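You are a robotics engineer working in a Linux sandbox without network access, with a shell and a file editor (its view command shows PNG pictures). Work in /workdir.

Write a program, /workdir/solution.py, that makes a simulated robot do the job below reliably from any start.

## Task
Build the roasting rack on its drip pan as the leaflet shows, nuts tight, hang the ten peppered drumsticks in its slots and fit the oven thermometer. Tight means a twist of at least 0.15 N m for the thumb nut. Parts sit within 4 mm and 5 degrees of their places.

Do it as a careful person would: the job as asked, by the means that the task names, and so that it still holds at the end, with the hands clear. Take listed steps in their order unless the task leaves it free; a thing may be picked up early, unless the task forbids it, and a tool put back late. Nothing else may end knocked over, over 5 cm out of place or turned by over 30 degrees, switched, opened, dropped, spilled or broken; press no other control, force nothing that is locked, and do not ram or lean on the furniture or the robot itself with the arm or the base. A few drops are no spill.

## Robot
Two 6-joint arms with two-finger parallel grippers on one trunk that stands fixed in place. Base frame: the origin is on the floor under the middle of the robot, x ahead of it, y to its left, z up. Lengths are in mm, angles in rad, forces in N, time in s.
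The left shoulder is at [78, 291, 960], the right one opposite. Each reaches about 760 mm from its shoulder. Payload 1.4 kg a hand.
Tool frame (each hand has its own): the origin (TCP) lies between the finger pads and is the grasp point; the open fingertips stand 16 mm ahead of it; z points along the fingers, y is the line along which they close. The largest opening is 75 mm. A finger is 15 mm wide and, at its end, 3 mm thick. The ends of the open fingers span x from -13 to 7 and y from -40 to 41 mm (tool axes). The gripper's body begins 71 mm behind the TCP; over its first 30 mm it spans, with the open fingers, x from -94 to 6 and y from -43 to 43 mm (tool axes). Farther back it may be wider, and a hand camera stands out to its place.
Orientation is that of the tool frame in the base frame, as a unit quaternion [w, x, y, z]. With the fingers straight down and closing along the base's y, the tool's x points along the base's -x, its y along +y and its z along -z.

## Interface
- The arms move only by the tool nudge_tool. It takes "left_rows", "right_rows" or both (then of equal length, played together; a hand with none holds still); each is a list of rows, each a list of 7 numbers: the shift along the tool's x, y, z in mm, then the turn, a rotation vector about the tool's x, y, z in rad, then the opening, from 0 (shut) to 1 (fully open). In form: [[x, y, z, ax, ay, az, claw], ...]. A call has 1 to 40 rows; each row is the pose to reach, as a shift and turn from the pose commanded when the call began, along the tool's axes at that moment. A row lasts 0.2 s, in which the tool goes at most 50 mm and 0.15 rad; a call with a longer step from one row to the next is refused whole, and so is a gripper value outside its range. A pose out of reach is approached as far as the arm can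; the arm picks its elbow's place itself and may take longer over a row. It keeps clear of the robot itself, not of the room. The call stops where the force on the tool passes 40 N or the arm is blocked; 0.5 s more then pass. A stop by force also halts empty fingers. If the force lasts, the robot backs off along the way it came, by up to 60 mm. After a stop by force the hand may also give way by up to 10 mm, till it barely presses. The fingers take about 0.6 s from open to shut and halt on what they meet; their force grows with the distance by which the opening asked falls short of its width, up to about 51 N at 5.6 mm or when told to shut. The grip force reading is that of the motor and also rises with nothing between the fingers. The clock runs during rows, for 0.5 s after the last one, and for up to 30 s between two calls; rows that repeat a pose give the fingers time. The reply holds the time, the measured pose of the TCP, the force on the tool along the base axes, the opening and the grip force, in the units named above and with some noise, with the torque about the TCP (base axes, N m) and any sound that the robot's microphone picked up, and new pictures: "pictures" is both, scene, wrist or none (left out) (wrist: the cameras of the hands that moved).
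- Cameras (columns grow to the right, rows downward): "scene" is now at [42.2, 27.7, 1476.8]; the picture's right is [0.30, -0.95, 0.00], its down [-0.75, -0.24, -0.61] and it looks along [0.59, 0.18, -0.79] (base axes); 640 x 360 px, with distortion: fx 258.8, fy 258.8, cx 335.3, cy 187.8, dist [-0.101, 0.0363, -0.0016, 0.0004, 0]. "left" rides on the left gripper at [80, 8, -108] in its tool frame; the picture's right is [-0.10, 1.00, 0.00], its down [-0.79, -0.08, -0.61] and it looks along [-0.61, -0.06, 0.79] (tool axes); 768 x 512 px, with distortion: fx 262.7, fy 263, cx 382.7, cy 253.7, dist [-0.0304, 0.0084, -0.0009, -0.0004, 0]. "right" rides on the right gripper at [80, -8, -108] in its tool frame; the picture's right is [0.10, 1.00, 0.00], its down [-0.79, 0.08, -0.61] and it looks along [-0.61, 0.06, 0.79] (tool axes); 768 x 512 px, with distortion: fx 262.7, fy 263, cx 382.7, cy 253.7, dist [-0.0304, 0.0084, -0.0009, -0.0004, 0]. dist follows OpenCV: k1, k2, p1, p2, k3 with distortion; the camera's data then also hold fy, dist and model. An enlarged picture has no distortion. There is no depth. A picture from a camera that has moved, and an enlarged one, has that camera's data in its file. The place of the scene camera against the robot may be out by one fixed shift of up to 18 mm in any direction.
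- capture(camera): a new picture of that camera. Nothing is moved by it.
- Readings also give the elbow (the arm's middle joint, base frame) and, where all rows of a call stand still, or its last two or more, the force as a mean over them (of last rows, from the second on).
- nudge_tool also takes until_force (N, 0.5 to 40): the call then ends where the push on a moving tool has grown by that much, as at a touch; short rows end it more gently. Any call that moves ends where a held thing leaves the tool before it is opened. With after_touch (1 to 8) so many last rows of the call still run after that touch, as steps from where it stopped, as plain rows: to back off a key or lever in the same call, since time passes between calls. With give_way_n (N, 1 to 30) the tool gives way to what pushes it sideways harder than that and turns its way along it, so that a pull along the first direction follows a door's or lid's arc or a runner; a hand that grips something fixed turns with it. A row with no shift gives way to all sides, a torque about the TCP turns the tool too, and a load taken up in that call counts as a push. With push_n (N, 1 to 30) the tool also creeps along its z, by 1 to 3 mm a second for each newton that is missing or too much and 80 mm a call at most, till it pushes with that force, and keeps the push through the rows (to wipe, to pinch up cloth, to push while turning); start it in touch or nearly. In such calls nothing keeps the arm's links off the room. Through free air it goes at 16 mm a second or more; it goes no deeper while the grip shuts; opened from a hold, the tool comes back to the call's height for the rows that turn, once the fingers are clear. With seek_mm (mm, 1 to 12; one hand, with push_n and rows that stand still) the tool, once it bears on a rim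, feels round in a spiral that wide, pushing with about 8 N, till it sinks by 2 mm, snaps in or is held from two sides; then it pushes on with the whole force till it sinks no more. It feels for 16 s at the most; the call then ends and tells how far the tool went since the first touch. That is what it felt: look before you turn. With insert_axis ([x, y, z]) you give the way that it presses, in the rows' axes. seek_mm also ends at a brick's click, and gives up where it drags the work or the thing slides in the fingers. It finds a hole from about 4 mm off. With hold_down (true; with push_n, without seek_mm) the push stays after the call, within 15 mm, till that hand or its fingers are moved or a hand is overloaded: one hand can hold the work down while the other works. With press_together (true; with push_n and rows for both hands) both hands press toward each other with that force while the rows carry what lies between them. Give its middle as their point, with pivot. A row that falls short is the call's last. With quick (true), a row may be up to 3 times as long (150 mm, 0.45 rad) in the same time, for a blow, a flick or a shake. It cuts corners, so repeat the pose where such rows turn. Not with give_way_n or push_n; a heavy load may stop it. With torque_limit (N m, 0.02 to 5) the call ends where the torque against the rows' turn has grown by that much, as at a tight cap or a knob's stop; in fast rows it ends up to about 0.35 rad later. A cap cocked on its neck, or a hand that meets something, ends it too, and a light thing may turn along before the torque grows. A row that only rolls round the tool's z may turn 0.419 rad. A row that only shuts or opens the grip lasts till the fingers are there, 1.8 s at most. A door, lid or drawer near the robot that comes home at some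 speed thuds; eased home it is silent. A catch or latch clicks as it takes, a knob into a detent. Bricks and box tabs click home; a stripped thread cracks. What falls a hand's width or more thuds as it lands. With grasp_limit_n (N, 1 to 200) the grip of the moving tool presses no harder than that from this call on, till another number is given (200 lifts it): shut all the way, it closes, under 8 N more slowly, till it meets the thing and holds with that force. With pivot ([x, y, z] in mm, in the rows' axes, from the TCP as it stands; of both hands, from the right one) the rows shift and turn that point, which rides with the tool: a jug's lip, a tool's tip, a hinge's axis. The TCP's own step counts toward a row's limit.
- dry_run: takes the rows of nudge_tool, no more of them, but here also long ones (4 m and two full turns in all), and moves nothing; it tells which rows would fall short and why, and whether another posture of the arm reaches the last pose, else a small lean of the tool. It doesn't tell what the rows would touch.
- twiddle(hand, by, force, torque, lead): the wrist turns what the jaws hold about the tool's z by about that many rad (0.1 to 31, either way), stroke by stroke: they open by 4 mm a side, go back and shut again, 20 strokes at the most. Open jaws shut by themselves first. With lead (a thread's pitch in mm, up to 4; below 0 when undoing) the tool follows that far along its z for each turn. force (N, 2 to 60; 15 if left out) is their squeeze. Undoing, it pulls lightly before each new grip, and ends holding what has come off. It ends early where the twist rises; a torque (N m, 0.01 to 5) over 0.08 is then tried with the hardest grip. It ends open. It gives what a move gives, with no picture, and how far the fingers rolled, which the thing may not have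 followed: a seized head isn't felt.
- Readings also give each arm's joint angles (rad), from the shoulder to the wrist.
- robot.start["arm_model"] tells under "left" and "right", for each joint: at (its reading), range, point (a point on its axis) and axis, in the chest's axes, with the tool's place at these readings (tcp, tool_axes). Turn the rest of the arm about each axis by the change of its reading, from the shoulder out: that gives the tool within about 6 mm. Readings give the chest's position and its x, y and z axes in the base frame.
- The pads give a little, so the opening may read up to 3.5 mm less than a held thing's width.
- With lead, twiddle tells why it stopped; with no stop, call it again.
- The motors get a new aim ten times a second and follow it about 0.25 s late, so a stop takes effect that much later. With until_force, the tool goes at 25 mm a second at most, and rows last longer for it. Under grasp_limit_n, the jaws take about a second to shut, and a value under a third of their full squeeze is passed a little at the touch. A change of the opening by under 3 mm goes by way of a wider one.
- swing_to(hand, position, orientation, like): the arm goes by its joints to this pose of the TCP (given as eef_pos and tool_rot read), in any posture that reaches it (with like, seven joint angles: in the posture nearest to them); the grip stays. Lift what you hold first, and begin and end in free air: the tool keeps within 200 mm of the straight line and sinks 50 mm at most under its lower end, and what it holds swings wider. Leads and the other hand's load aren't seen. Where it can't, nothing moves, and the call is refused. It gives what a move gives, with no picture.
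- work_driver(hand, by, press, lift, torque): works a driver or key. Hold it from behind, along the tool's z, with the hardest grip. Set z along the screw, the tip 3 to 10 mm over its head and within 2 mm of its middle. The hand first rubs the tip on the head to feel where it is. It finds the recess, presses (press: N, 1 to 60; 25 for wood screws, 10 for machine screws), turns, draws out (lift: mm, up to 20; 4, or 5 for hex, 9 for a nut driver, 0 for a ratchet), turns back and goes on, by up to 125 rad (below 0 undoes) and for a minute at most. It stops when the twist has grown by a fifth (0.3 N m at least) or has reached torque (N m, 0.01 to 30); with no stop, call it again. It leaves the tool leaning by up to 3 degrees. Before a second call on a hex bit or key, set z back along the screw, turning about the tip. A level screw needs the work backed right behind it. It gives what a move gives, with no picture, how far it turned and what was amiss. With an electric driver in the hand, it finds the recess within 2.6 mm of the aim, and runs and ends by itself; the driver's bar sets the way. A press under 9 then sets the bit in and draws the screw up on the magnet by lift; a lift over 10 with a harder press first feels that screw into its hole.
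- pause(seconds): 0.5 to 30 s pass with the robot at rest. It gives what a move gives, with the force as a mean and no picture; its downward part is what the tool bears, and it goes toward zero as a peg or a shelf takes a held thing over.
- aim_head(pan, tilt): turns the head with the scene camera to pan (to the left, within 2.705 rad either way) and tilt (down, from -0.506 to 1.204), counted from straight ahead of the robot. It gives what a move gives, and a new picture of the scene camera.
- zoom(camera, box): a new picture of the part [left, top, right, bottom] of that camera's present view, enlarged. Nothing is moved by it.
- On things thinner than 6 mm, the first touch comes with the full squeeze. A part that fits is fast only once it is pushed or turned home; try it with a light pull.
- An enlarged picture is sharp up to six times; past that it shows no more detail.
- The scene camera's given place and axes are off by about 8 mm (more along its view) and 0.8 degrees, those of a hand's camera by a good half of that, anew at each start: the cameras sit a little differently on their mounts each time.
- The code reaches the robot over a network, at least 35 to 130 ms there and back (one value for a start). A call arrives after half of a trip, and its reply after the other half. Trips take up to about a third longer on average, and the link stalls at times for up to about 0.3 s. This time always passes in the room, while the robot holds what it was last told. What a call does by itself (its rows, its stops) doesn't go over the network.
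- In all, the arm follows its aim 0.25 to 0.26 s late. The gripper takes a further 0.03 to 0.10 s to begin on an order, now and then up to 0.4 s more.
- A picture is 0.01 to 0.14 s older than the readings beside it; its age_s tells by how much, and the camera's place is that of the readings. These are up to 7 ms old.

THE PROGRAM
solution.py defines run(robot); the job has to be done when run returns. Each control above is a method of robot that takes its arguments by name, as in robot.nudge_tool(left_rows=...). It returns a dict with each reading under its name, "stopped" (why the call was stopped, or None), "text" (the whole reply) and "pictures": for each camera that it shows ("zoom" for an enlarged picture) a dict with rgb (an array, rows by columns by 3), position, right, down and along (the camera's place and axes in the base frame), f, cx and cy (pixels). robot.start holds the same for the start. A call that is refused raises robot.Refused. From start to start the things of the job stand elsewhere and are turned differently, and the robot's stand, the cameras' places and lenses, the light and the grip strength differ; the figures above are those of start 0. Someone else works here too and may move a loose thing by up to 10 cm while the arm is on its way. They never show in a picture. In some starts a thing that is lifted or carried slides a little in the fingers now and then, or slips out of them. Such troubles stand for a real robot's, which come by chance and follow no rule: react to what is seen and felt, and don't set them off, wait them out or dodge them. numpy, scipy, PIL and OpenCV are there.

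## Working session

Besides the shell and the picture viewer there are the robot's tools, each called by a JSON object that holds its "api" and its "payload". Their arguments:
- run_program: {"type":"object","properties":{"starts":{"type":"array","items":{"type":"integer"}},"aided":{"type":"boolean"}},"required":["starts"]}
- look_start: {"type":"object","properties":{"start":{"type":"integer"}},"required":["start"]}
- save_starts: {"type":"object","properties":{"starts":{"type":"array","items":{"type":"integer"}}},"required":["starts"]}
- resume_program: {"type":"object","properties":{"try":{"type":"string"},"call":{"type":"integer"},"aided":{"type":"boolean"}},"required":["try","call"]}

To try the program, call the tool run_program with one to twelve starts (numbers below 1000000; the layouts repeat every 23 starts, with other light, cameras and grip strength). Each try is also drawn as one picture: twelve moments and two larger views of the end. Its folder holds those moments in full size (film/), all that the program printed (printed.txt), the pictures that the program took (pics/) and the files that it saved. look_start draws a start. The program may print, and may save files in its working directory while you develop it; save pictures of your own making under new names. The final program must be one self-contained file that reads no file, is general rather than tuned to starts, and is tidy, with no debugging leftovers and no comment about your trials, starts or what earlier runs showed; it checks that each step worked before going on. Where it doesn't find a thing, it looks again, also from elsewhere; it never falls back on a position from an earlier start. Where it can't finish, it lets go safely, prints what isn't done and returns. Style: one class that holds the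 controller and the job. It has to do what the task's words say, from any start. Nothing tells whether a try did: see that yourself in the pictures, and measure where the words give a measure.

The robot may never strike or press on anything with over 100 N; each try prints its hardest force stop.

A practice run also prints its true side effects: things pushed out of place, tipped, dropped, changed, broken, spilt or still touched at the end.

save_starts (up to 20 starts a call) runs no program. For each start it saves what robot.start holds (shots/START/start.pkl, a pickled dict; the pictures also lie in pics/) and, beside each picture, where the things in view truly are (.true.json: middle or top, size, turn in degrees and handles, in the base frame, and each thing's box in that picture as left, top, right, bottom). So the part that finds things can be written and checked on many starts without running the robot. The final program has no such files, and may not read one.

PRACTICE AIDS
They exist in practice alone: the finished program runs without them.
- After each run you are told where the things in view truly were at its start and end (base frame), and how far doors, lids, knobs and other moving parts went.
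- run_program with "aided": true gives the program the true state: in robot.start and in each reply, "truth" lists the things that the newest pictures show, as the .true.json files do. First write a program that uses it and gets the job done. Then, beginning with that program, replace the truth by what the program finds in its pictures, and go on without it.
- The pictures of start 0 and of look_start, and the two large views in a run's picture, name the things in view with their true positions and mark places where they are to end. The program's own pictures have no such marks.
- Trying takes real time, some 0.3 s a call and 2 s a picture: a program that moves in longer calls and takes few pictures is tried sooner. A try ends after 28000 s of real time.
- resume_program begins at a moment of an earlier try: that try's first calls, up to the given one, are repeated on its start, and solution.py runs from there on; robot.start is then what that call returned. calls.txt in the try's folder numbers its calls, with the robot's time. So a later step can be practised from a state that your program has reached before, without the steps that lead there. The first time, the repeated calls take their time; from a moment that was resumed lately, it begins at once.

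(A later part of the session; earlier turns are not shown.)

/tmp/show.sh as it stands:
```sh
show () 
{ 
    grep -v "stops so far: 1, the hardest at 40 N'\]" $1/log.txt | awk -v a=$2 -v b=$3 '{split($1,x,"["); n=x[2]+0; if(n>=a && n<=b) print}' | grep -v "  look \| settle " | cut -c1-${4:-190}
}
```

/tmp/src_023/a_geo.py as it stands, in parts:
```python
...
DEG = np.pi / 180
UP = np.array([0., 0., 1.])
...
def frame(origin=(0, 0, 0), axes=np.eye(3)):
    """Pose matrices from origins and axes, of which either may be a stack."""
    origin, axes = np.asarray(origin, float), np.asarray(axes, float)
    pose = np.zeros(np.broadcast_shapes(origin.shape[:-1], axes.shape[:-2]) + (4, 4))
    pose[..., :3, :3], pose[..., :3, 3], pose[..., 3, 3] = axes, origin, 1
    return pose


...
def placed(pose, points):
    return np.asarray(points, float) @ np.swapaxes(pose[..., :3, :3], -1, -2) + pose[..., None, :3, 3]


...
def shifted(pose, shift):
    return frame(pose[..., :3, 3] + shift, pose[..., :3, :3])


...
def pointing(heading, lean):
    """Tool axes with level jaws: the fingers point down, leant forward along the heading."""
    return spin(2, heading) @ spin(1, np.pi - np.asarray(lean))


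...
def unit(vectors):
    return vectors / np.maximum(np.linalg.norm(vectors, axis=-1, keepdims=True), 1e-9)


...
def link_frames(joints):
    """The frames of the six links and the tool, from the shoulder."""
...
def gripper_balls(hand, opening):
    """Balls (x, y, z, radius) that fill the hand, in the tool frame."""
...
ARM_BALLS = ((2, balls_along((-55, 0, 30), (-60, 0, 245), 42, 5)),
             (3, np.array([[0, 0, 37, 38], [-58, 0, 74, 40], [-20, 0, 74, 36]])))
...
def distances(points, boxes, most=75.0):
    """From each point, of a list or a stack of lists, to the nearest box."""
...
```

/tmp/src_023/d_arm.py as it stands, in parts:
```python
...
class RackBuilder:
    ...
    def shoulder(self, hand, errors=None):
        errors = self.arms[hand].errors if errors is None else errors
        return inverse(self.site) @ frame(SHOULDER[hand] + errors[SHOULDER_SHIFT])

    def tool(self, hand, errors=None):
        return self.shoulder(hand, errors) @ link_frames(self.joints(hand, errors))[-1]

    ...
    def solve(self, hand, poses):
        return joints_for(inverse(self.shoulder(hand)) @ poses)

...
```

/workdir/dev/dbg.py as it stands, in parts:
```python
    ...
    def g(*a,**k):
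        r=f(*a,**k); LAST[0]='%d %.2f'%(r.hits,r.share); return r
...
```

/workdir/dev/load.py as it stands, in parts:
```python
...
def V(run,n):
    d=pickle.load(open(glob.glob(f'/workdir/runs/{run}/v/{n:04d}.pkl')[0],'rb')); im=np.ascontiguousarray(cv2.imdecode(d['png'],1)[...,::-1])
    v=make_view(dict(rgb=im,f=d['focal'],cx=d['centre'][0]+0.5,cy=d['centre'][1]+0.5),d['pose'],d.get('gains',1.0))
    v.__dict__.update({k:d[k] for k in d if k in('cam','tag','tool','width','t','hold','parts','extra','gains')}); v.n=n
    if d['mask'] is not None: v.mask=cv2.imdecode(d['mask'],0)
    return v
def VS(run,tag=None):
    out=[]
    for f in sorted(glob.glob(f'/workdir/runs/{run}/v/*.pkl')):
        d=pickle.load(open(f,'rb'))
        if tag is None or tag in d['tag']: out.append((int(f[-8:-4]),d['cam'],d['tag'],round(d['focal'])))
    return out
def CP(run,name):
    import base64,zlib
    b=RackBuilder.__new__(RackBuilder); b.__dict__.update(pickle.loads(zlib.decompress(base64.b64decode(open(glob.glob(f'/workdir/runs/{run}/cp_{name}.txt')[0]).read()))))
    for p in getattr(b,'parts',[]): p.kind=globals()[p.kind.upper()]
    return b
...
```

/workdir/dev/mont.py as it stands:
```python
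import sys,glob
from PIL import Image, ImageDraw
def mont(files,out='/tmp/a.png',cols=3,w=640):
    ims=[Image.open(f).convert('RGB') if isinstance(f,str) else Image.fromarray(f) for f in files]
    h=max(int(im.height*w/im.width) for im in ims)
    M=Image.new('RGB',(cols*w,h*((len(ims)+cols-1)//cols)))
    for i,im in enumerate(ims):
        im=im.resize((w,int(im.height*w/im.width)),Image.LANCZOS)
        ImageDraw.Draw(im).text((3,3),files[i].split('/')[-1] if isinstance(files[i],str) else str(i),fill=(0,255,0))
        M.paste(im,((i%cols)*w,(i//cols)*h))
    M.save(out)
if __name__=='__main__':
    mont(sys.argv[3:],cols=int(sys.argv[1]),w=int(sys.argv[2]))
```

```bash
cd /workdir/runs; . /tmp/show.sh; show 023_start96 44 118 130 | grep -v "RECOVER" | cut -c1-140; show 023_start114 560 625 150 | grep -v "plumb\|mouth"; show 023_start147 560 600 150| grep -v "plumb\|mouth";  grep -n "robot" ../src/e_look.py; sed -n 20,75p ../src/a_geo.py
```

```text
[44 97s] PICK right nut [-194.1  -86.4  749.7] t1 y179 at 10.0 d9 h155 l9 r0 -> [  60. -520.  740.] t0 h-15 l9 r0
[48 116s]   close True [-194.4  -86.3  750.8] t0 y-177
[49 119s]   ! nudge_tool ["right hand out of reach, approached as far as the arm can: row 5 (row 5: the arm would meet the robot's
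[54 130s] PICK right nut [-194.4  -86.3  750.8] t0 y-177 at 10.0 d9 h126 l0 r0 -> [ -60. -520.  740.] t0 h-30 l0 r0
[56 148s]   ! nudge_tool ["right hand out of reach, approached as far as the arm can: row 6 (row 6: the arm would meet the robot's
[61 158s] PICK right nut [-194.4  -86.3  750.8] t0 y-177 at 10.0 d9 h171 l9 r0 -> [  60. -520.  740.] t0 h-15 l9 r0
[65 176s]   close True [-194.3  -86.1  751.1] t0 y180
[66 179s]   ! nudge_tool ["right hand out of reach, approached as far as the arm can: row 3 (row 3: the arm would meet the robot's
[71 190s] PICK right nut [-194.3  -86.1  751.1] t0 y180 at 10.0 d12 h111 l-20 r0 -> [ -60. -520.  740.] t0 h-75 l-19 r0
[73 207s]   ! nudge_tool ["right hand out of reach, approached as far as the arm can: row 4 (row 4: the arm would meet the robot's
[78 217s] PICK right nut [-194.3  -86.1  751.1] t0 y180 at 10.0 d9 h141 l9 r0 -> [  60. -520.  740.] t0 h-15 l9 r0
[82 234s]   close True [-194.4  -86.3  751.2] t0 y177
[83 236s]   ! nudge_tool ["right hand out of reach, approached as far as the arm can: row 4 (row 4: the arm would meet the robot's
[88 247s] PICK right nut [-194.4  -86.3  751.2] t0 y177 at 10.0 d9 h156 l19 r0 -> [  60. -520.  740.] t0 h-15 l20 r0
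[94 266s]   close True [-192.6  -87.9  751. ] t0 y92
[96 271s]   ! nudge_tool ["right hand out of reach, approached as far as the arm can: row 10 (row 10: the arm would meet the robot
[102 284s] PICK right nut [-192.6  -87.9  751. ] t0 y92 at 10.0 d9 h19 l0 r0 -> [ -60. -520.  740.] t0 h-30 l0 r0
[105 299s]   close True [-195.8  -86.1  751.4] t0 y116
[110 310s]   picked True right [-196.5  -87.4  797.8] F [ 0.1 -0.5 -3.2] w 22.3
[116 334s] STEP leg [143.  45. 754.]
[116 334s] PICK right leg [  30.  -400.   897.8] t0 y-45 at 115.0 d6 h0 l20 r0 -> [-143.  -45.  754.] t0 h90 l20 r0
[563 1072s]   test 0.13 z 0.24 drift [ 0.8 -0.4] T8 l0 a1 w23 | T13 l1 a0 w23 | T22 l2 a1 w23
[563 1072s]   run 907.2>907.2 0 
[567 1080s]   test 0.29 z 0.19 drift [ 0.4 -0.5] T35 l2 a1 w22
[572 1090s]   test 0.45 z 0.06 drift [ 1.6 -0.5] T28 l2 a4 w22 | T52 l4 a3 w22
[577 1097s]   fitted nut scene 0.55 [-143.6   44.7  907.2] off [-0.6 -0.3  0.2] [ 0. -0. -0.] TRUE []
[577 1097s] STEP nut [-143.  -45.  907.]
[577 1097s] PICK right nut [  57.9 -332.3  755.6] t30 y1 at 10.0 d14 h-5 l20 r-3 -> [-143.  -45.  913.] t0 h75 l50 r0
[580 1112s] RECOVER <run_path>.Trouble: a nut is no longer where it was ['insist', 'fit', 'fit', 'fit', 'push_in', 'bring', 'pick_up', 'pick_up', 'clo
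[583 1118s] STEP nut [-143.  -45.  907.]
[597 1119s] stock nut 
[597 1119s] stock thermometer [ 134.6 -420.9  777.7] t64 y172
[598 1125s]   aim_hand [-179. -475.  749.] right
[601 1127s]   hand found nut [-184.2 -473.8  749.1] t3 y-88
[601 1127s] PICK right nut [-184.2 -473.8  749.1] t3 y-88 at 10.0 d9 h-93 l-13 r0 -> [-143.  -45.  913.] t0 h-45 l-9 r0
[602 1132s]   ! nudge_tool ["right hand out of reach, approached as far as the arm can: row 16 (row 16: the arm would meet the robot's body; short by 
[602 1132s] RECOVER <run_path>.Trouble: the right arm was stopped: it cannot get there ['insist', 'fit', 'fit', 'fit', 'push_in', 'bring', 'pick_up', 
[606 1137s] STEP nut [-143.  -45.  907.]
[606 1137s] PICK right nut [-184.2 -473.8  749.1] t3 y-88 at 10.0 d9 h-3 l-10 r3 -> [-143.  -45.  913.] t0 h-45 l-9 r0
[609 1141s]   close True [-183.6 -472.3  753.8] t20 y-156
[609 1141s]   picked False right [-175.9 -478.2  837.3] F [ 0.  -0.8  2. ] w 40.0
[609 1141s] PICK right nut [-183.6 -472.3  753.8] t20 y-156 at 10.0 d9 h23 l-9 r0 -> [-143.  -45.  913.] t0 h-45 l-30 r0
[612 1144s]   close True [-182.4 -473.5  756. ] t0 y169
[612 1144s]   picked False right [-176.  -469.7  813.6] F [ 1.7 -1.1 -0.3] w 40.0
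[612 1144s] PICK right nut [-182.4 -473.5  756. ] t0 y169 at 10.0 d9 h33 l-19 r0 -> [-143.  -45.  913.] t0 h-45 l-19 r0
[615 1147s]   close True [-180.  -471.6  750.2] t10 y-130
[615 1147s]   picked False right [-173.2 -465.2  812.6] F [-3.9 -1.   2.1] w 40.0
[615 1147s] PICK right nut [-180.  -471.6  750.2] t10 y-130 at 10.0 d9 h43 l-10 r1 -> [-143.  -45.  913.] t0 h-45 l-19 r0
[618 1150s]   close True [-181.6 -473.7  756.6] t0 y-144
[618 1150s]   picked False right [-173.2 -466.4  809.8] F [ 3.5  1.2 -1.1] w 40.0
[618 1150s] PICK right nut [-181.6 -473.7  756.6] t0 y-144 at 10.0 d9 h29 l-19 r0 -> [-143.  -45.  913.] t0 h-45 l-19 r0
[621 1153s]   close True [-178.9 -471.6  749.9] t10 y-129
[621 1153s]   picked False right [-169.  -465.6  814.1] F [-3.9 -0.6  1.2] w 40.0
[621 1153s] PICK right nut [-178.9 -471.6  749.9] t10 y-129 at 10.0 d9 h51 l-9 r0 -> [-143.  -45.  913.] t0 h-45 l-19 r0
[624 1156s]   close True [-181.3 -473.8  758. ] t0 y74
[624 1156s]   picked False right [-175.  -464.6  808.1] F [ 0.8 -0.8 -1.2] w 40.0
[624 1156s] PICK right nut [-181.3 -473.8  758. ] t0 y74 at 10.0 d9 h38 l-20 r0 -> [-143.  -45.  913.] t0 h-45 l-19 r0
[563 1172s]   fitted nut scene 0.47 [144.  -44.5 907.4] off [1.  0.5 0.4] [ 0. -0. -0.] TRUE []
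[563 1172s] STEP nut [-143.   45.  907.]
[571 1174s] stock nut [-149.7 -480.7  744.9] t178 y121
[571 1174s] stock thermometer 
[571 1174s] PICK right nut [-149.7 -480.7  744.9] t178 y121 at 10.0 d14 h-57 l47 r0 -> [ -90. -370.  762.] t90 h-90 l-40 r0
[576 1199s]   close True [-159.  -476.2  746.9] t179 y-151
[576 1199s]   picked False right [-165.  -452.9  799.8] F [ 0.9 -1.1  3.7] w 40.2
[576 1199s] PICK right nut [-159.  -476.2  746.9] t179 y-151 at 10.0 d11 h11 l49 r0 -> [ -90. -370.  762.] t90 h-90 l-40 r0
[577 1219s]   ! nudge_tool ["right hand out of reach, approached as far as the arm can: row 12 (row 12: the arm would meet the robot's body; short by 
[577 1219s] RECOVER <run_path>.Trouble: the right arm was stopped: it cannot get there ['insist', 'fit', 'fit', 'fit', 'push_in', 'bring', 'pick_up', 
[581 1224s] STEP nut [-143.   45.  907.]
[589 1226s] stock nut [-159.  -476.2  746.9] t179 y-151
[589 1226s] stock thermometer 
[589 1226s] PICK right nut [-159.  -476.2  746.9] t179 y-151 at 10.0 d11 h-33 l39 r0 -> [ -90. -370.  762.] t90 h-90 l-40 r0
[592 1253s]   close True [-157.4 -478.2  748.2] t180 y-91
[598 1268s]   picked True right [-165.6 -476.9  797.7] F [ 1.8  0.1 -7.8] w 22.0
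19:        """The view, with what the robot and its load hide of it masked out."""
157:        self.obstacles.update(robot=robot_boxes(chest), pan=pan_boxes(),

# The arm: six joints, mirrored so that both arms share one set of equations.
MIRROR = {"left": -1, "right": 1}
SHOULDER = {"left": np.array([60., 300., 960.]), "right": np.array([60., -300., 960.])}
JOINT_AXES = (2, 1, 1, 1, 0, 2)
JOINT_OFFSETS = np.array([[0, 0, 0], [20, 0, 0], [0, 0, 264], [-60, 0, 245], [0, 0, 74], [0, 0, 0.]])
TOOL_OFFSET = np.array([44, 0, 166.3])
FOREARM, FOREARM_BEND = np.hypot(60, 245), np.arctan2(60, 245)
JOINT_LOW = np.array([-2.583, -1.535, FOREARM_BEND + 0.2, -1.535, -1.535, -2.059])
JOINT_HIGH = np.array([2.583, 2.059, 3.054, 1.535, 1.535, 2.059])
LINK_MASSES = ((1, 1.47, (0, 0, 132)), (2, 0.98, (-30, 0, 122)), (3, 0.47, (0, 0, 37)),
               (4, 0.4, (0, 0, 20)), (5, 0.5, (5, 0, 85)))
FULL_OPENING, JAW_ROOM, REGRASP_COST = 75.0, 16.0, 1.5
CAMERA_PLACE, CAMERA_AXIS = np.array([80., 0, -108]), np.array([-0.61, 0, 0.79])

# The arm's errors, as (usual value, spread). Per joint, in degrees: offset, sag per N m, slack
# that gravity takes up, slack behind the motor, and a part that changes from pose to pose.
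# Then the shift of the shoulder, and the shift and turn of the camera on its mount.
ERROR_PRIOR = np.hstack([
    np.array([[0, -0.7, 0.7, 0.7, 0, 0], [1.0, 0.8, 0.8, 2.5, 1.5, 2.5]]) * DEG,
    np.array([[0, 0.07, -0.05, 0.5, 1, 0], [0, 0.02, 0.15, 0.3, 1.5, 0]]) * DEG,
    np.array([[0, 0, 0, 0.12, 0.15, 0.6], [0, 0, 0, 0.1, 0.25, 0.5]]) * DEG,
    np.array([[-0.14, -0.07, -0.03, -0.03, -0.1, -0.07], [0.04, 0.04, 0.03, 0.03, 0.04, 0.04]]) * DEG,
    np.array([[0, 0, 0, 0, 0, 0], [0.07, 0.06, 0.08, 0.12, 0.15, 0.2]]) * DEG,
    [[0, 0, 0], [14, 12, 7]],
    [[0, 0, 0], [4, 4, 4]],
    np.array([[0, 0, 0], [0.5, 0.5, 0.5]]) * DEG])
PASSING, SHOULDER_SHIFT, MOUNT = slice(24, 30), slice(30, 33), slice(33, 39)

# Postures for measuring them: degrees aside from the pan, reach, height, and the lean, roll and tilt of the hand.
VIEWPOINTS = np.array([[0, 330, 1010, 5, 0, 0], [25, 380, 990, 12, 55, 0], [-5, 330, 990, 5, -50, 0],
                       [15, 470, 985, 40, 10, 0], [30, 330, 980, 0, 20, 25], [0, 400, 985, 20, -10, -20]])
HEAD = np.array([20., 0, 1480])

# The kit.
TABLE_TOP, MAT_TOP, PAN_FLOOR, PAN_RIM, SOCKET_TOP = 740.0, 749.8, 754.0, 768.8, 779.1
MAT_HALF, PAN_HALF, PLATE_HALF = (170, 440), (166.5, 92.5), (158, 70)
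CORNERS = np.array([[143., 45], [143, -45], [-143, 45], [-143, -45]])
HOLES = np.c_[CORNERS, np.zeros(4)]
LEG_HALF, LEG_LENGTH, STUD_LENGTH = 6.0, 150.0, 16.0
PLATE_THICKNESS, BOSS_RADIUS, BOSS_HEIGHT = 3.0, 12.0, 27.0
PLATE_TOP = PAN_FLOOR + LEG_LENGTH + PLATE_THICKNESS
SLOTS, SLOT_SEAT = np.array([108., 54, 0, -54, -108]), 44.5
KNUCKLE, STEM_LENGTH = 8.0, 68.0
THREAD_LENGTH, THREAD_PITCH, NUT_OPENING = 6.3, 1.0, 42.0
TABLE = (-210, -590), (350, 520)
MAT_COLOUR = np.array([1.61, 1, 0.96])

# Turning a nut: the squeeze that runs it down to the last bit of the thread, the squeeze that turns it on,
# and the twist, in N m over the arm's own friction, that it must resist then.
RUNNING_SQUEEZE, LAST_THREAD, TESTING_SQUEEZE, TIGHT_TWIST = 18, 0.62, 36, 0.22
# The squeeze under which a drumstick swings straight.
LOOSE_SQUEEZE = 1.5
# The ground is taken to lie a little lower than it does, so that fingertips may brush it.
BRUSH, ATTEMPTS = 3.5, 8
```

```bash
cd /workdir; sed -n 150,285p src/a_geo.py; grep -n "def place_room" -A22 src/e_look.py
```

```text
def eased(count):
    """Shares of a way that is gone in about this many rows, with a gentle start and end."""
    return np.r_[0.4, np.arange(1, count) + 0.2, count, count + 0.4] / (count + 0.4)


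def over_pan(points):
    return (np.abs(points[..., :2]) < np.add(PAN_HALF, 15)).all(-1)


def link_frames(joints):
    """The frames of the six links and the tool, from the shoulder."""
    frames, pose = [], np.eye(4)
    for k in range(6):
        pose = pose @ frame(JOINT_OFFSETS[k], spin(JOINT_AXES[k], joints[..., k]))
        frames.append(pose)
    return frames + [pose @ frame(TOOL_OFFSET)]


def joints_for(tool):
    """The joint angles for tool poses given from the shoulder; NaN where out of reach."""
    wrist = tool[..., :3, 3] - tool[..., :3, :3] @ TOOL_OFFSET
    swing = np.arctan2(wrist[..., 1], wrist[..., 0])
    axes = spin(2, -swing) @ tool[..., :3, :3]
    pitch = (np.arctan2(axes[..., 0, 2], axes[..., 2, 2]) + np.pi / 4) % (2 * np.pi) - np.pi / 4
    out = np.hypot(wrist[..., 0], wrist[..., 1]) - 20 - 74 * np.sin(pitch)
    height = wrist[..., 2] - 74 * np.cos(pitch)
    cosine = (out ** 2 + height ** 2 - 264 ** 2 - FOREARM ** 2) / (2 * 264 * FOREARM)
    bend = np.arccos(np.where(np.abs(cosine) <= 1, cosine, np.nan))
    upper = np.arctan2(out, height) - np.arctan2(FOREARM * np.sin(bend), 264 + FOREARM * cosine)
    elbow = bend + FOREARM_BEND
    return np.stack([swing, upper, elbow, pitch - upper - elbow, -np.arcsin(np.clip(axes[..., 1, 2], -1, 1)),
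                     np.arctan2(axes[..., 1, 0], axes[..., 1, 1])], -1)


def joint_margin(joints):
    """How far the joints are from their ends; near full stretch, 100 mm of reach to spare count as 1 rad."""
    spare = 0.645 * ((joints[..., 2] - FOREARM_BEND) ** 2 - 0.04)
    return np.nan_to_num(np.minimum(np.minimum(joints - JOINT_LOW, JOINT_HIGH - joints).min(-1), spare), nan=-1)


def gravity_torques(joints, load):
    frames = link_frames(joints)
    torques = np.zeros(joints.shape)
    for link, mass, centre in LINK_MASSES + ((6, load, (0, 0, 0)),):
        centre = placed(frames[link], [centre])[..., 0, :]
        for k in range(min(link, 5) + 1):
            moment = np.cross(centre - frames[k][..., :3, 3], -9.81e-3 * mass * UP)
            torques[..., k] += (moment * frames[k][..., :3, JOINT_AXES[k]]).sum(-1)
    return torques


def friction_play(torques):
    """How far each joint trails its command while it moves."""
    return np.array([3, 4.5, 6, 8, 8, 7]) * 1e-3 + np.abs(torques) * np.array([0, 0.9, 0.9, 1.5, 0, 0]) * 1e-3


def load_lead(joints, load):
    """How far a load pulls each joint from its command."""
    return (gravity_torques(joints, 0) - gravity_torques(joints, load)) / np.array([150, 150, 130, 80, 40, 40])


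def balls_along(start, end, radius, count):
    return np.c_[np.linspace(start, end, count), np.full(count, radius)]


def gripper_balls(hand, opening):
    """Balls (x, y, z, radius) that fill the hand, in the tool frame."""
    balls = []
    for z, thickness, back, count in ((14, 3.4, -5, 3), (8, 4, -10, 3), (2, 5, -16, 4), (-5, 7, -22, 4),
                                      (-13, 9, -29, 4), (-22, 13, -37, 4), (-33, 18, -50, 4), (-52, 32, -92, 4)):
        radius = thickness / 2
        for y in (-opening / 2 - radius, opening / 2 + radius):
            balls.append(balls_along((6 - radius, y, z), (back + radius, y, z), radius, count))
    balls += [balls_along((-80, y, -84), (-8, y, -84), 17, 4) for y in (-30, 0, 30)]
    balls += [balls_along((-44, 0, -112), (-44, 0, -166), 32, 3), balls_along((-4, 0, -120), (64, 0, -120), 9, 6),
              [[85, -8 * MIRROR[hand], -116, 17]]]
    return np.vstack(balls)


ARM_BALLS = ((2, balls_along((-55, 0, 30), (-60, 0, 245), 42, 5)),
             (3, np.array([[0, 0, 37, 38], [-58, 0, 74, 40], [-20, 0, 74, 36]])))


def box(pose, half, radius=0.0):
    """An obstacle: a box of these half sizes, swollen by a radius."""
    extent = np.abs(pose[:3, :3]) @ half + radius
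    return Record(into=inverse(pose), half=np.array(half, float), radius=radius, low=pose[:3, 3] - extent, high=pose[:3, 3] + extent)


def corners_of(low, high):
    return np.array(grid(*zip(low, high)), float).T


def block(low, high, pose=np.eye(4)):
    low, high = np.array(low, float), np.array(high, float)
    return box(pose @ frame((low + high) / 2), (high - low) / 2)


def robot_boxes(chest):
    """The trunk and the neck, from a pose midway between the shoulders."""
    return [box(chest @ frame((-60, 0, -260)), (150, 380, 270)), box(chest @ frame((-60, 0, 240)), (90, 60, 400))]


def pan_boxes():
    x, y = PAN_HALF
    return ([block((-x, -y, TABLE_TOP), (x, y, PAN_FLOOR))]
            + [block((-x, side - 2, TABLE_TOP), (x, side + 2, PAN_RIM)) for side in (2 - y, y - 2)]
            + [block((end - 2, -y, TABLE_TOP), (end + 2, y, PAN_RIM)) for end in (2 - x, x - 2)])


def distances(points, boxes, most=75.0):
    """From each point, of a list or a stack of lists, to the nearest box."""
    nearest = np.full(points.shape[:-1], most)
    lists = points.reshape(-1, *points.shape[-2:])
    low, high = lists.min(0, initial=1e4) - most, lists.max(0, initial=-1e4) + most
    for each in boxes:
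        near = ((high > each.low) & (low < each.high)).all(1)
        if near.any():
            excess = np.abs(points[..., near, :] @ each.into[:3, :3].T + each.into[:3, 3]) - each.half
            outside, deepest = np.maximum(excess, 0), np.maximum(np.maximum(excess[..., 0], excess[..., 1]), excess[..., 2])
            gap = np.sqrt(np.einsum("...i,...i", outside, outside)) + np.minimum(deepest, 0) - each.radius
            nearest[..., near] = np.minimum(nearest[..., near], gap)
    return nearest


def in_sight(eye, points, boxes):
    """Which points no box hides from the eye."""
    if not len(boxes):
        return np.ones(len(points), bool)
    into, reach = np.array([each.into for each in boxes]), np.array([[each.half + each.radius] for each in boxes])
    start = placed(into, [eye])
    span = placed(into, points) - start + 1e-9
    first, second = (-reach - start) / span, (reach - start) / span
    enter, leave = np.minimum(first, second).max(2), np.maximum(first, second).min(2)
    return ~((enter < leave) & (leave > 0) & (enter < 1 - 4 / np.linalg.norm(span, axis=2))).any(0)
154:    def place_room(self):
155-        """Records the obstacles other than the parts."""
156-        chest = frame(np.mean([self.shoulder(hand)[:3, 3] for hand in HANDS], 0), self.site[:3, :3].T)
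157-        self.obstacles.update(robot=robot_boxes(chest), pan=pan_boxes(),
158-                              sockets=[block((*corner - 10.5, TABLE_TOP), (*corner + 10.5, SOCKET_TOP)) for corner in CORNERS],
159-                              holders=[block((-12, -12, 0), (12, 12, 18), self.mat @ holder) for holder in HOLDERS],
160-                              leaflet=[block((-8, -216, -160), (305, 216, 8), self.mat @ self.leaflet)],
161-                              ground=[block((-240, -620, 600), (600, 620, TABLE_TOP - BRUSH), self.mat),
162-                                      block((*np.negative(MAT_HALF), 700), (*MAT_HALF, MAT_TOP - BRUSH), self.mat)])
163-
164-    def face(self, points):
165-        """Turns the head to some points, and gives its view."""
166-        way = placed(self.site, [np.mean(points, 0)])[0] - HEAD
167-        picture = self.call("aim_head", pan=float(np.arctan2(way[1], way[0])),
168-                            tilt=float(min(1.2, np.arctan2(-way[2], np.hypot(*way[:2])))))["pictures"]["scene"]
169-        return self.covered("scene", make_view(picture, self.head_error @ inverse(self.site) @ camera_pose(picture), self.gains["scene"]))
170-
171-    def survey(self, points):
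172-        """The head's view of some points, matched to the kit; the match also tells whether the pan has been pushed."""
173-        view = self.face(points)
174-        pose, views = view.pose, [view, self.enlarged("scene", view, points)]
175-        landmarks = self.landmarks(pose[:3, 3])
176-        shown = {id(each): thinned(each, landmarks) for each in views}
```

```bash
cd /workdir/dev; cat load.py | head -50; cat > t110.py <<'E'
from load import *
def rep(b,hand,tool,tag):
    j=b.solve(hand,tool); fr=b.shoulder(hand)@np.array(link_frames(j))
    groups=[(fr[l],balls) for l,balls in ARM_BALLS+((6,gripper_balls(hand,40)),)]
    out=[]
    for p,balls in groups:
        c=placed(p,balls[:,:3]); g=distances(c,b.obstacles['robot'])-balls[:,3]; k=g.argmin(); out.append('%.0f at %s'%(g[k],placed(b.site,[c[k]])[0].round()))
    print(tag,'j',j.round(2),' | '.join(out))
def T(p,h,l,d=9,back=0):
    t=frame(np.array(p,float),pointing(h*DEG,l*DEG))@frame(-d*UP); return shifted(t,back*unit(UP-t[:3,2]))
b=CP('023_start96','plate')
for h,l,back in((155,9,10),(126,0,50),(171,9,25),(111,-20,50),(141,9,20),(156,19,0),(19,0,0),(19,0,50)): rep(b,'right',T((-194,-86,751),h,l,9,back),'96 h%d l%d b%d'%(h,l,back))
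b=CP('023_start114','plate')
for h,l,back in((-93,-13,50),(-3,-10,50),(38,-20,0)): rep(b,'right',T((-184,-474,749),h,l,9,back),'114 h%d l%d b%d'%(h,l,back))
b=CP('023_start147','plate')
for h,l,back in((11,49,50),(-57,47,50),(-33,39,0),(-33,39,50)): rep(b,'right',T((-159,-476,747),h,l,9,back),'147 h%d l%d b%d'%(h,l,back))
E
python t110.py; grep -h "would meet" ../runs/02[03]_*/log.txt | grep -o "row [0-9]*: the arm would[^)]*" | sort | uniq -c | sort -rn | head -20
```

```text
import glob,pickle,sys,json,time
sys.path.insert(0,'/workdir/dev')
from mont import mont
_src=''.join(open(f).read() for f in sorted(glob.glob('/workdir/src/[a-y]_*.py')))
exec(compile(_src,'src','exec'))
np.set_printoptions(precision=2,suppress=True,linewidth=170)
def truth0(s):
    return json.load(open(f'/workdir/shots/{s}/pics/000_scene.true.json'))['things']
def dots(view,X,k=1,col=(0,255,0),im=None,r=6):
    im=cv2.resize(view.image,None,fx=k,fy=k,interpolation=cv2.INTER_CUBIC) if im is None else im
    for u in (project(view,np.asarray(X)[:,:3])+0.5)*k-0.5:
        if np.abs(u).max()<5000: cv2.circle(im,(int(round(u[0]*8)),int(round(u[1]*8))),r,col,-1,cv2.LINE_AA,3)
    return im
class Fake:
    def __init__(s,start): s.start=start; s.next=None
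    def __getattr__(s,n):
        if n.startswith('__'): raise AttributeError(n)
        return lambda **k:s.next
def V(run,n):
    d=pickle.load(open(glob.glob(f'/workdir/runs/{run}/v/{n:04d}.pkl')[0],'rb')); im=np.ascontiguousarray(cv2.imdecode(d['png'],1)[...,::-1])
    v=make_view(dict(rgb=im,f=d['focal'],cx=d['centre'][0]+0.5,cy=d['centre'][1]+0.5),d['pose'],d.get('gains',1.0))
    v.__dict__.update({k:d[k] for k in d if k in('cam','tag','tool','width','t','hold','parts','extra','gains')}); v.n=n
    if d['mask'] is not None: v.mask=cv2.imdecode(d['mask'],0)
    return v
def VS(run,tag=None):
    out=[]
    for f in sorted(glob.glob(f'/workdir/runs/{run}/v/*.pkl')):
        d=pickle.load(open(f,'rb'))
        if tag is None or tag in d['tag']: out.append((int(f[-8:-4]),d['cam'],d['tag'],round(d['focal'])))
    return out
def CP(run,name):
    import base64,zlib
    b=RackBuilder.__new__(RackBuilder); b.__dict__.update(pickle.loads(zlib.decompress(base64.b64decode(open(glob.glob(f'/workdir/runs/{run}/cp_{name}.txt')[0]).read()))))
    for p in getattr(b,'parts',[]): p.kind=globals()[p.kind.upper()]
    return b
def label(v,im=None):
    im=(v.image if im is None else im).copy(); cv2.putText(im,'%d %s'%(v.n,v.tag),(30,22),0,0.7,(0,255,0),2); return im
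def outline_on(v,kind,pose,im,col=(0,255,0),k=1):
    return dots(v,edges_at(pose,kind.outline(placed(inverse(pose),[v.pose[:3,3]])[0],2.5)),k,col,im,r=6)
def drawn(v):
    im=v.image.copy()
    for name,p in v.parts: outline_on(v,globals()[name.upper()],p,im)
    if getattr(v,'hold',None): outline_on(v,globals()[v.hold[0].upper()],v.tool@v.hold[1],im,(0,255,255))
    for name,p in getattr(v,'extra',[]):
        if name.startswith('mouth'):
            k=globals()[name[6:].upper()]; m=shifted(p,k.depth*UP); dots(v,edges_at(m,k.mouth(placed(inverse(m),[v.pose[:3,3]])[0],1.5)),1,(255,0,255),im); continue
        outline_on(v,globals()[name.upper()],p,im,(255,0,255))
    return label(v,im)
def PICS(run):
    import os
96 h155 l9 b10 j [ 1.07  0.55  1.97  0.62 -0.16 -1.62] 33 at [ 165. -108. 1188.] | 35 at [253.  55. 941.] | 6 at [165.  -7. 833.]
96 h126 l0 b50 j [ 1.14  0.54  1.83  0.78 -0.   -1.05] 33 at [ 149. -107. 1200.] | 35 at [238.  86. 976.] | 6 at [166.  39. 862.]
96 h171 l9 b25 j [ 1.07  0.52  1.96  0.72 -0.15 -1.91] 33 at [ 161. -116. 1196.] | 35 at [253.  51. 953.] | 11 at [171. -27. 848.]
96 h111 l-20 b50 j [ 1.23  0.85  1.4   1.16  0.22 -0.67] 25 at [ 151.  -41. 1153.] | 25 at [204. 110. 986.] | 10 at [171.  95. 860.]
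96 h141 l9 b20 j [ 1.07  0.53  1.96  0.62 -0.15 -1.38] 33 at [ 163. -113. 1193.] | 35 at [256.  58. 953.] | 7 at [167.  11. 843.]
96 h156 l19 b0 j [ 0.99  0.6   1.95  0.65 -0.33 -1.74] 33 at [ 187. -109. 1180.] | 35 at [285.  40. 928.] | 17 at [177. -14. 833.]
96 h19 l0 b0 j [0.96 0.69 1.8  0.65 0.   0.63] 33 at [ 204.  -98. 1169.] | 35 at [314.  59. 926.] | 0 at [161. -37. 876.]
96 h19 l0 b50 j [0.96 0.58 1.75 0.81 0.   0.63] 33 at [ 189. -118. 1195.] | 35 at [314.  59. 976.] | 0 at [161. -37. 926.]
114 h-93 l-13 b50 j [-0.94  0.19  2.47  0.66 -0.14  0.67] 33 at [ 136. -414. 1220.] | 35 at [ 224. -534.  949.] | 16 at [ 189. -351.  940.]
114 h-3 l-10 b50 j [-0.42  0.21  2.42  0.68  0.06 -0.37] 33 at [ 183. -364. 1221.] | 35 at [ 324. -427.  954.] | 4 at [ 136. -405.  937.]
114 h38 l-20 b0 j [-0.14  0.45  2.51  0.43  0.25 -0.77] 33 at [ 248. -334. 1181.] | 35 at [ 330. -345.  884.] | 19 at [ 176. -386.  746.]
147 h11 l49 b50 j [-0.84  0.18  2.69 -0.27 -0.7  -0.82] 33 at [ 118. -398. 1210.] | 35 at [ 218. -510.  971.] | 43 at [ 225. -465.  905.]
147 h-57 l47 b50 j [-0.23  0.13  2.76 -0.4   0.54  0.6 ] 33 at [ 144. -327. 1211.] | 35 at [ 289. -361.  980.] | 43 at [ 265. -384.  908.]
147 h-33 l39 b0 j [-0.47  0.38  2.71 -0.62  0.08  0.1 ] 32 at [ 202. -387.  969.] | 35 at [ 284. -429.  947.] | 36 at [ 182. -377.  791.]
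147 h-33 l39 b50 j [-0.46  0.07  2.74 -0.34  0.08  0.1 ] 33 at [ 188. -379. 1016.] | 35 at [ 271. -419.  994.] | 22 at [ 169. -367.  838.]
      1 row 6: the arm would meet the robot's body; short by 6.0 mm and 0.017 rad
      1 row 5: the arm would meet the robot's body; short by 11.0 mm and 0.0 rad
      1 row 4: the arm would meet the robot's body; short by 12.0 mm and 0.07 rad
      1 row 4: the arm would meet the robot's body; short by 11.0 mm and 0.0 rad
      1 row 4: the arm would meet the robot's body; short by 10.0 mm and 0.035 rad
      1 row 4: the arm would meet the robot's body; short by 10.0 mm and 0.0 rad
      1 row 3: the arm would meet the robot's body; short by 10.0 mm and 0.017 rad
      1 row 1: the arm would meet the robot's body; short by 4.0 mm and 0.017 rad
      1 row 16: the arm would meet the robot's body; short by 3.0 mm and 0.035 rad
      1 row 12: the arm would meet the robot's body; short by 7.0 mm and 0.14 rad
      1 row 10: the arm would meet the robot's body; short by 3.0 mm and 0.0 rad
```

```bash
cd /workdir/dev; cat > t111.py <<'E'
from load import *
b=CP('023_start113','nuts')
for n,c,t,f in VS('023_start113'):
    if 1036<=n<=1046 and c!='scene':
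        v=V('023_start113',n); print(n,c,v.tool[:3,3],b.solve('right',v.tool).round(2))
E
python t111.py; grep -n "^104[0-6]\b" ../runs/023_start113/calls.txt | cut -c1-400; grep "^\[104[0-6] " ../runs/023_start113/log.txt | cut -c1-200; ls ../runs/023_start113/v | awk '$1>"1036" && $1<"1053"' | tr '\n' ' '
```

```text
1038 right [  -2.69 -111.04  936.36] [ 0.45  0.67  1.11  1.12 -0.33 -0.96]
1041 right [ -3.07 -48.95 935.63] [ 0.57  0.82  0.85  1.19 -0.3  -0.84]
1040:1040 2012.8 s nudge_tool
1041:1041 2012.9 s capture
1042:1042 2014.3 s aim_head
1043:1043 2014.4 s zoom
1044:1044 2016.2 s nudge_tool
1045:1045 2017.0 s swing_to
1046:1046 2019.9 s nudge_tool
[1043 2014s]   look right 88 0.55 [ 0.1 -0.5 -0.2] [-0.1 -0.   0. ]
[1044 2016s]   ! nudge_tool ['stops so far: 1, the hardest at 40 N', 'stopped in row 3 (right hand): the force on the tool passed its limit at 40 N (the readings are from after the stop); the commande
[1044 2016s] RECOVER <run_path>.Trouble: the right arm was stopped: stopped in row 3 (right hand): the force on the tool passed its limit at 40 N (the readings are from after the stop); the commanded 
[1045 2017s]   ! swing_to ['stops so far: 1, the hardest at 40 N']
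[1046 2020s]   ! nudge_tool ['stops so far: 1, the hardest at 40 N']
1036.pkl 1038.pkl 1041.pkl 1042.pkl 1043.pkl 1052.pkl 
```

```bash
cd /workdir/dev; cat > t112.py <<'E'
import re,glob,ast,sys,numpy as np
al=[]
for f in sorted(glob.glob('/workdir/runs/%s*/log.txt'%sys.argv[1])):
    L=open(f).read().split('\n'); l=[x for x in L if 'FINAL' in x]
    if not l: continue
    g=ast.literal_eval('['+re.sub(r'\] \[','],[',l[0].split('FINAL ')[1])+']')
    dr,th,nut,leg,pl=g; c=np.array(pl[0][0]); a=np.radians(pl[0][1]+90); R=np.array([[np.cos(a),np.sin(a)],[-np.sin(a),np.cos(a)]])
    out=[]
    for p,yaw,tilt in dr:
        if abs(p[2]-858)>3: continue
        q=R@(np.array(p)-c)[:2]; sx=np.round(q[0]/54)*54; d=(q[0]-sx,abs(q[1])-44.5); al.append(d); out.append('%+.1f,%+.1f%s'%(*d,'!' if np.hypot(*d)>3.3 else ''))
    print(f.split('/')[-2][4:],' '.join(out),'tilt',max(t for _,_,t in dr))
al=np.array(al); print(al.mean(0),al.std(0),np.sort(np.hypot(*al.T))[-10:].round(1))
E
python t112.py 023; cat ../shots/0/pics/000_scene.true.json | head -c 1500; sed -n 330,451p ../src/c_parts.py | grep -n "def fit_in_place" -A32
```

```text
start110 +0.0,-0.5 -1.0,+2.5 -2.0,+0.5 -2.0,-1.5 +0.0,+2.5 +0.0,+1.5 +1.0,+0.5 +2.0,+1.5 +1.0,+1.5 +1.0,-2.5 tilt 0
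start112 -0.9,+0.2 +0.1,+0.5 +0.1,-0.6 -0.9,-1.3 +1.1,-2.2 -2.1,+1.8 -2.1,-0.5 -2.1,-0.4 -2.1,-0.7 -0.1,-3.8! tilt 0
start113 -1.0,+0.5 +1.0,-0.5 +1.0,+1.5 +2.0,+0.5 +0.0,-0.5 -2.0,-1.5 -2.0,-1.5 -2.0,-1.5 +1.0,-1.5 -1.0,-0.5 tilt 0
start114 -1.0,-2.5 +0.0,-2.5 -2.0,-0.5 -1.0,-0.5 +0.0,-0.5 -1.0,-2.5 -1.0,+0.5 +0.0,-0.5 -1.0,-0.5 +0.0,-2.5 tilt 0
start121 +0.0,+1.5 +1.0,+0.5 -1.0,+1.5 +0.0,-0.5 +0.0,+0.5 -1.0,-0.5 +1.0,-2.5 +1.0,-0.5 +0.0,-1.5 +0.0,+0.5 tilt 0
start128 -2.0,-0.5 +1.0,-0.5 +0.0,-0.5 +1.0,+0.5 -2.0,-1.6 -1.9,-1.5 -2.9,+0.5 +0.1,-0.5 +0.1,-3.5! tilt 77
start147 -1.2,+0.9 +0.8,+1.5 -0.2,+1.7 +1.8,-0.7 +0.8,-2.0 -0.9,+0.1 +1.1,-1.5 +2.1,-1.7 +1.1,-1.2 +1.1,+1.0 tilt 0
start177 -1.9,+0.3 +1.1,+1.5 -1.9,+1.4 +0.1,-3.4! -2.0,+0.6 -1.0,+1.7 -1.9,-0.4 -1.0,+2.5 -2.0,-2.6 tilt 0
start93 +0.0,-1.5 +1.0,+1.5 +0.0,+1.5 -1.0,-2.5 +0.0,-0.5 +1.0,+0.5 +2.0,-0.5 +2.0,-1.5 +2.0,-0.5 +2.0,-0.5 tilt 0
start94 +0.9,+2.5 +1.0,-1.6 -1.0,-0.4 -1.0,-1.5 +1.0,-2.7 +1.1,-2.6 +0.1,+0.5 -1.9,-0.5 -1.9,-2.4 -1.9,-3.3! tilt 0
start95 -0.8,-0.8 -0.8,-0.5 -0.8,-1.7 +0.2,-1.4 -0.8,-2.2 +0.9,+1.9 +0.9,+2.5 +0.9,+1.7 -0.1,+0.4 +1.9,+0.2 tilt 0
start96 -0.5,+2.1 -0.5,-1.5 +1.5,+0.4 -0.3,-4.3! +1.6,-3.1! -0.5,-2.1 +1.6,+1.5 +0.4,-2.2 +1.5,-0.7 +2.4,-1.0 tilt 0
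[-0.12258006 -0.45505344] [1.26772498 1.54702059] [2.9 2.9 3.1 3.3 3.4 3.4 3.5 3.8 3.8 4.4]
{"time_s": 0.0, "things": [{"name": "rack leg", "centre": [405.0, -205.0, 833.0], "size": [12.0, 12.0, 166.0], "yaw": -90.0, "tilt": 0, "foot_top_z": [750.0, 916.0], "box": [444, 233, 466, 260]}, {"name": "rack leg", "centre": [405.0, -270.0, 833.0], "size": [12.0, 12.0, 166.0], "yaw": -90.0, "tilt": 0, "foot_top_z": [750.0, 916.0], "box": [465, 240, 493, 266]}, {"name": "rack leg", "centre": [470.0, -205.0, 833.0], "size": [12.0, 12.0, 166.0], "yaw": -90.0, "tilt": 0, "foot_top_z": [750.0, 916.0], "box": [445, 212, 466, 241]}, {"name": "rack leg", "centre": [470.0, -270.0, 833.0], "size": [12.0, 12.0, 166.0], "yaw": -90.0, "tilt": 0, "foot_top_z": [750.0, 916.0], "box": [466, 219, 491, 246]}, {"name": "slotted plate", "centre": [440.0, 495.0, 777.0], "size": [140.0, 316.0, 30.0], "yaw": -90.0, "tilt": 0, "foot_top_z": [762.0, 792.0], "box": [201, 158, 280, 238]}, {"name": "chicken drumstick", "centre": [298.0, 331.0, 766.0], "size": [37.0, 46.0, 130.0], "yaw": 94.0, "tilt": 93, "foot_top_z": [744.0, 789.0], "box": [246, 230, 287, 249]}, {"name": "chicken drumstick", "centre": [373.0, 331.0, 766.0], "size": [37.0, 46.0, 130.0], "yaw": 87.0, "tilt": 93, "foot_top_z": [744.0, 789.0], "box": [258, 214, 296, 231]}, {"name": "chicken drumstick", "centre": [438.0, 331.0, 766.0], "size": [37.0, 46.0, 130.0], "yaw": 92.0, "tilt": 93, "foot_top_z": [744.0, 789.0], "box": [265, 195, 303, 213]}, {"name": "chicken drumstick", "centre": [512.0, 331.0, 766.0], "size": [37.0, 46.0, 130.0], 38:def fit_in_place(view, kind, pose, boxes, random):
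39-    """Fits a part that should be in its place on the rack; the fit also has a score of how plainly it shows."""
40-    eye, doubt = view.pose[:3, 3], np.array(kind.doubt)
41-
42-    def shown(at):
43-        edges = part_edges(kind, at, eye, 2)
44-        return edges[in_sight(eye, edges[:, :3], boxes) & (edges[:, 2] > PLATE_TOP - 2 if kind.on_top else True)]
45-
46-    edges, shifts = shown(pose), random.uniform(-3, 3, (1500, 3)) * doubt[:3]
47-    if len(edges) < 12:
48-        return Record(pose=pose, score=0)
49-    for blur in (1.4, 0.7):
50-        field = edge_field(view.soft, blur * view.scale)
51-        scores = edge_scores(view, field, edges_at(frame(shifts), edges[::len(edges) // 150 + 1])) - 0.003 * np.linalg.norm(shifts, axis=1)
52-        best = shifts[np.argsort(-scores)[:20]]
53-        shifts = best[random.integers(20, size=400)] + random.normal(size=(400, 3)) * np.minimum(doubt[:3] / 2, 1)
54-    fit = fit_part([view], kind, shifted(pose, best[0]), np.minimum(doubt, 2), boxes, (3, 2, 2))
55-    fit.score = edge_scores(view, field, shown(fit.pose)[None])[0]
56-    if kind is DRUMSTICK:
57-        # The knuckle is lighter than the plate between the slots.
58-        spots = placed(fit.pose, ring_edges((0, 0, 14), 7, 24)[:, :3]), np.array(grid(pose[0, 3] + np.array([-27, 27]), pose[1, 3] * np.linspace(0.4, 1.3, 9), [PLATE_TOP])).T
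59-        knuckle, plate = (np.median(sample(view.soft, project(view, each))[:, 1]) for each in spots)
60-        fit.score *= knuckle > 1.08 * plate
61-    return fit
62-
63-
64-def standing_leg(view, stand, play):
65-    """The pose of a leg at a stand, in which it can lean by so much; None if it does not show. Only its top is grey: its sides mirror."""
66-    edges = LEG.outline(placed(inverse(stand), [view.pose[:3, 3]])[0], 1.5)
67-    poses = stand @ frame(axes=turn(np.array(grid(*[np.arange(-play, play + 0.001, 0.004)] * 2, [0])).T))
68-    tops = placed(poses, np.array(grid((-4, 0, 4), (-4, 0, 4), [LEG_LENGTH])).T)
69-    poses = poses[grey(sample(view.soft, project(view, tops)) + 4).mean(1) > 0.75]
70-    on_top, field = edges[:, 2] > LEG_LENGTH - 1, edge_field(view.soft, 1)
```

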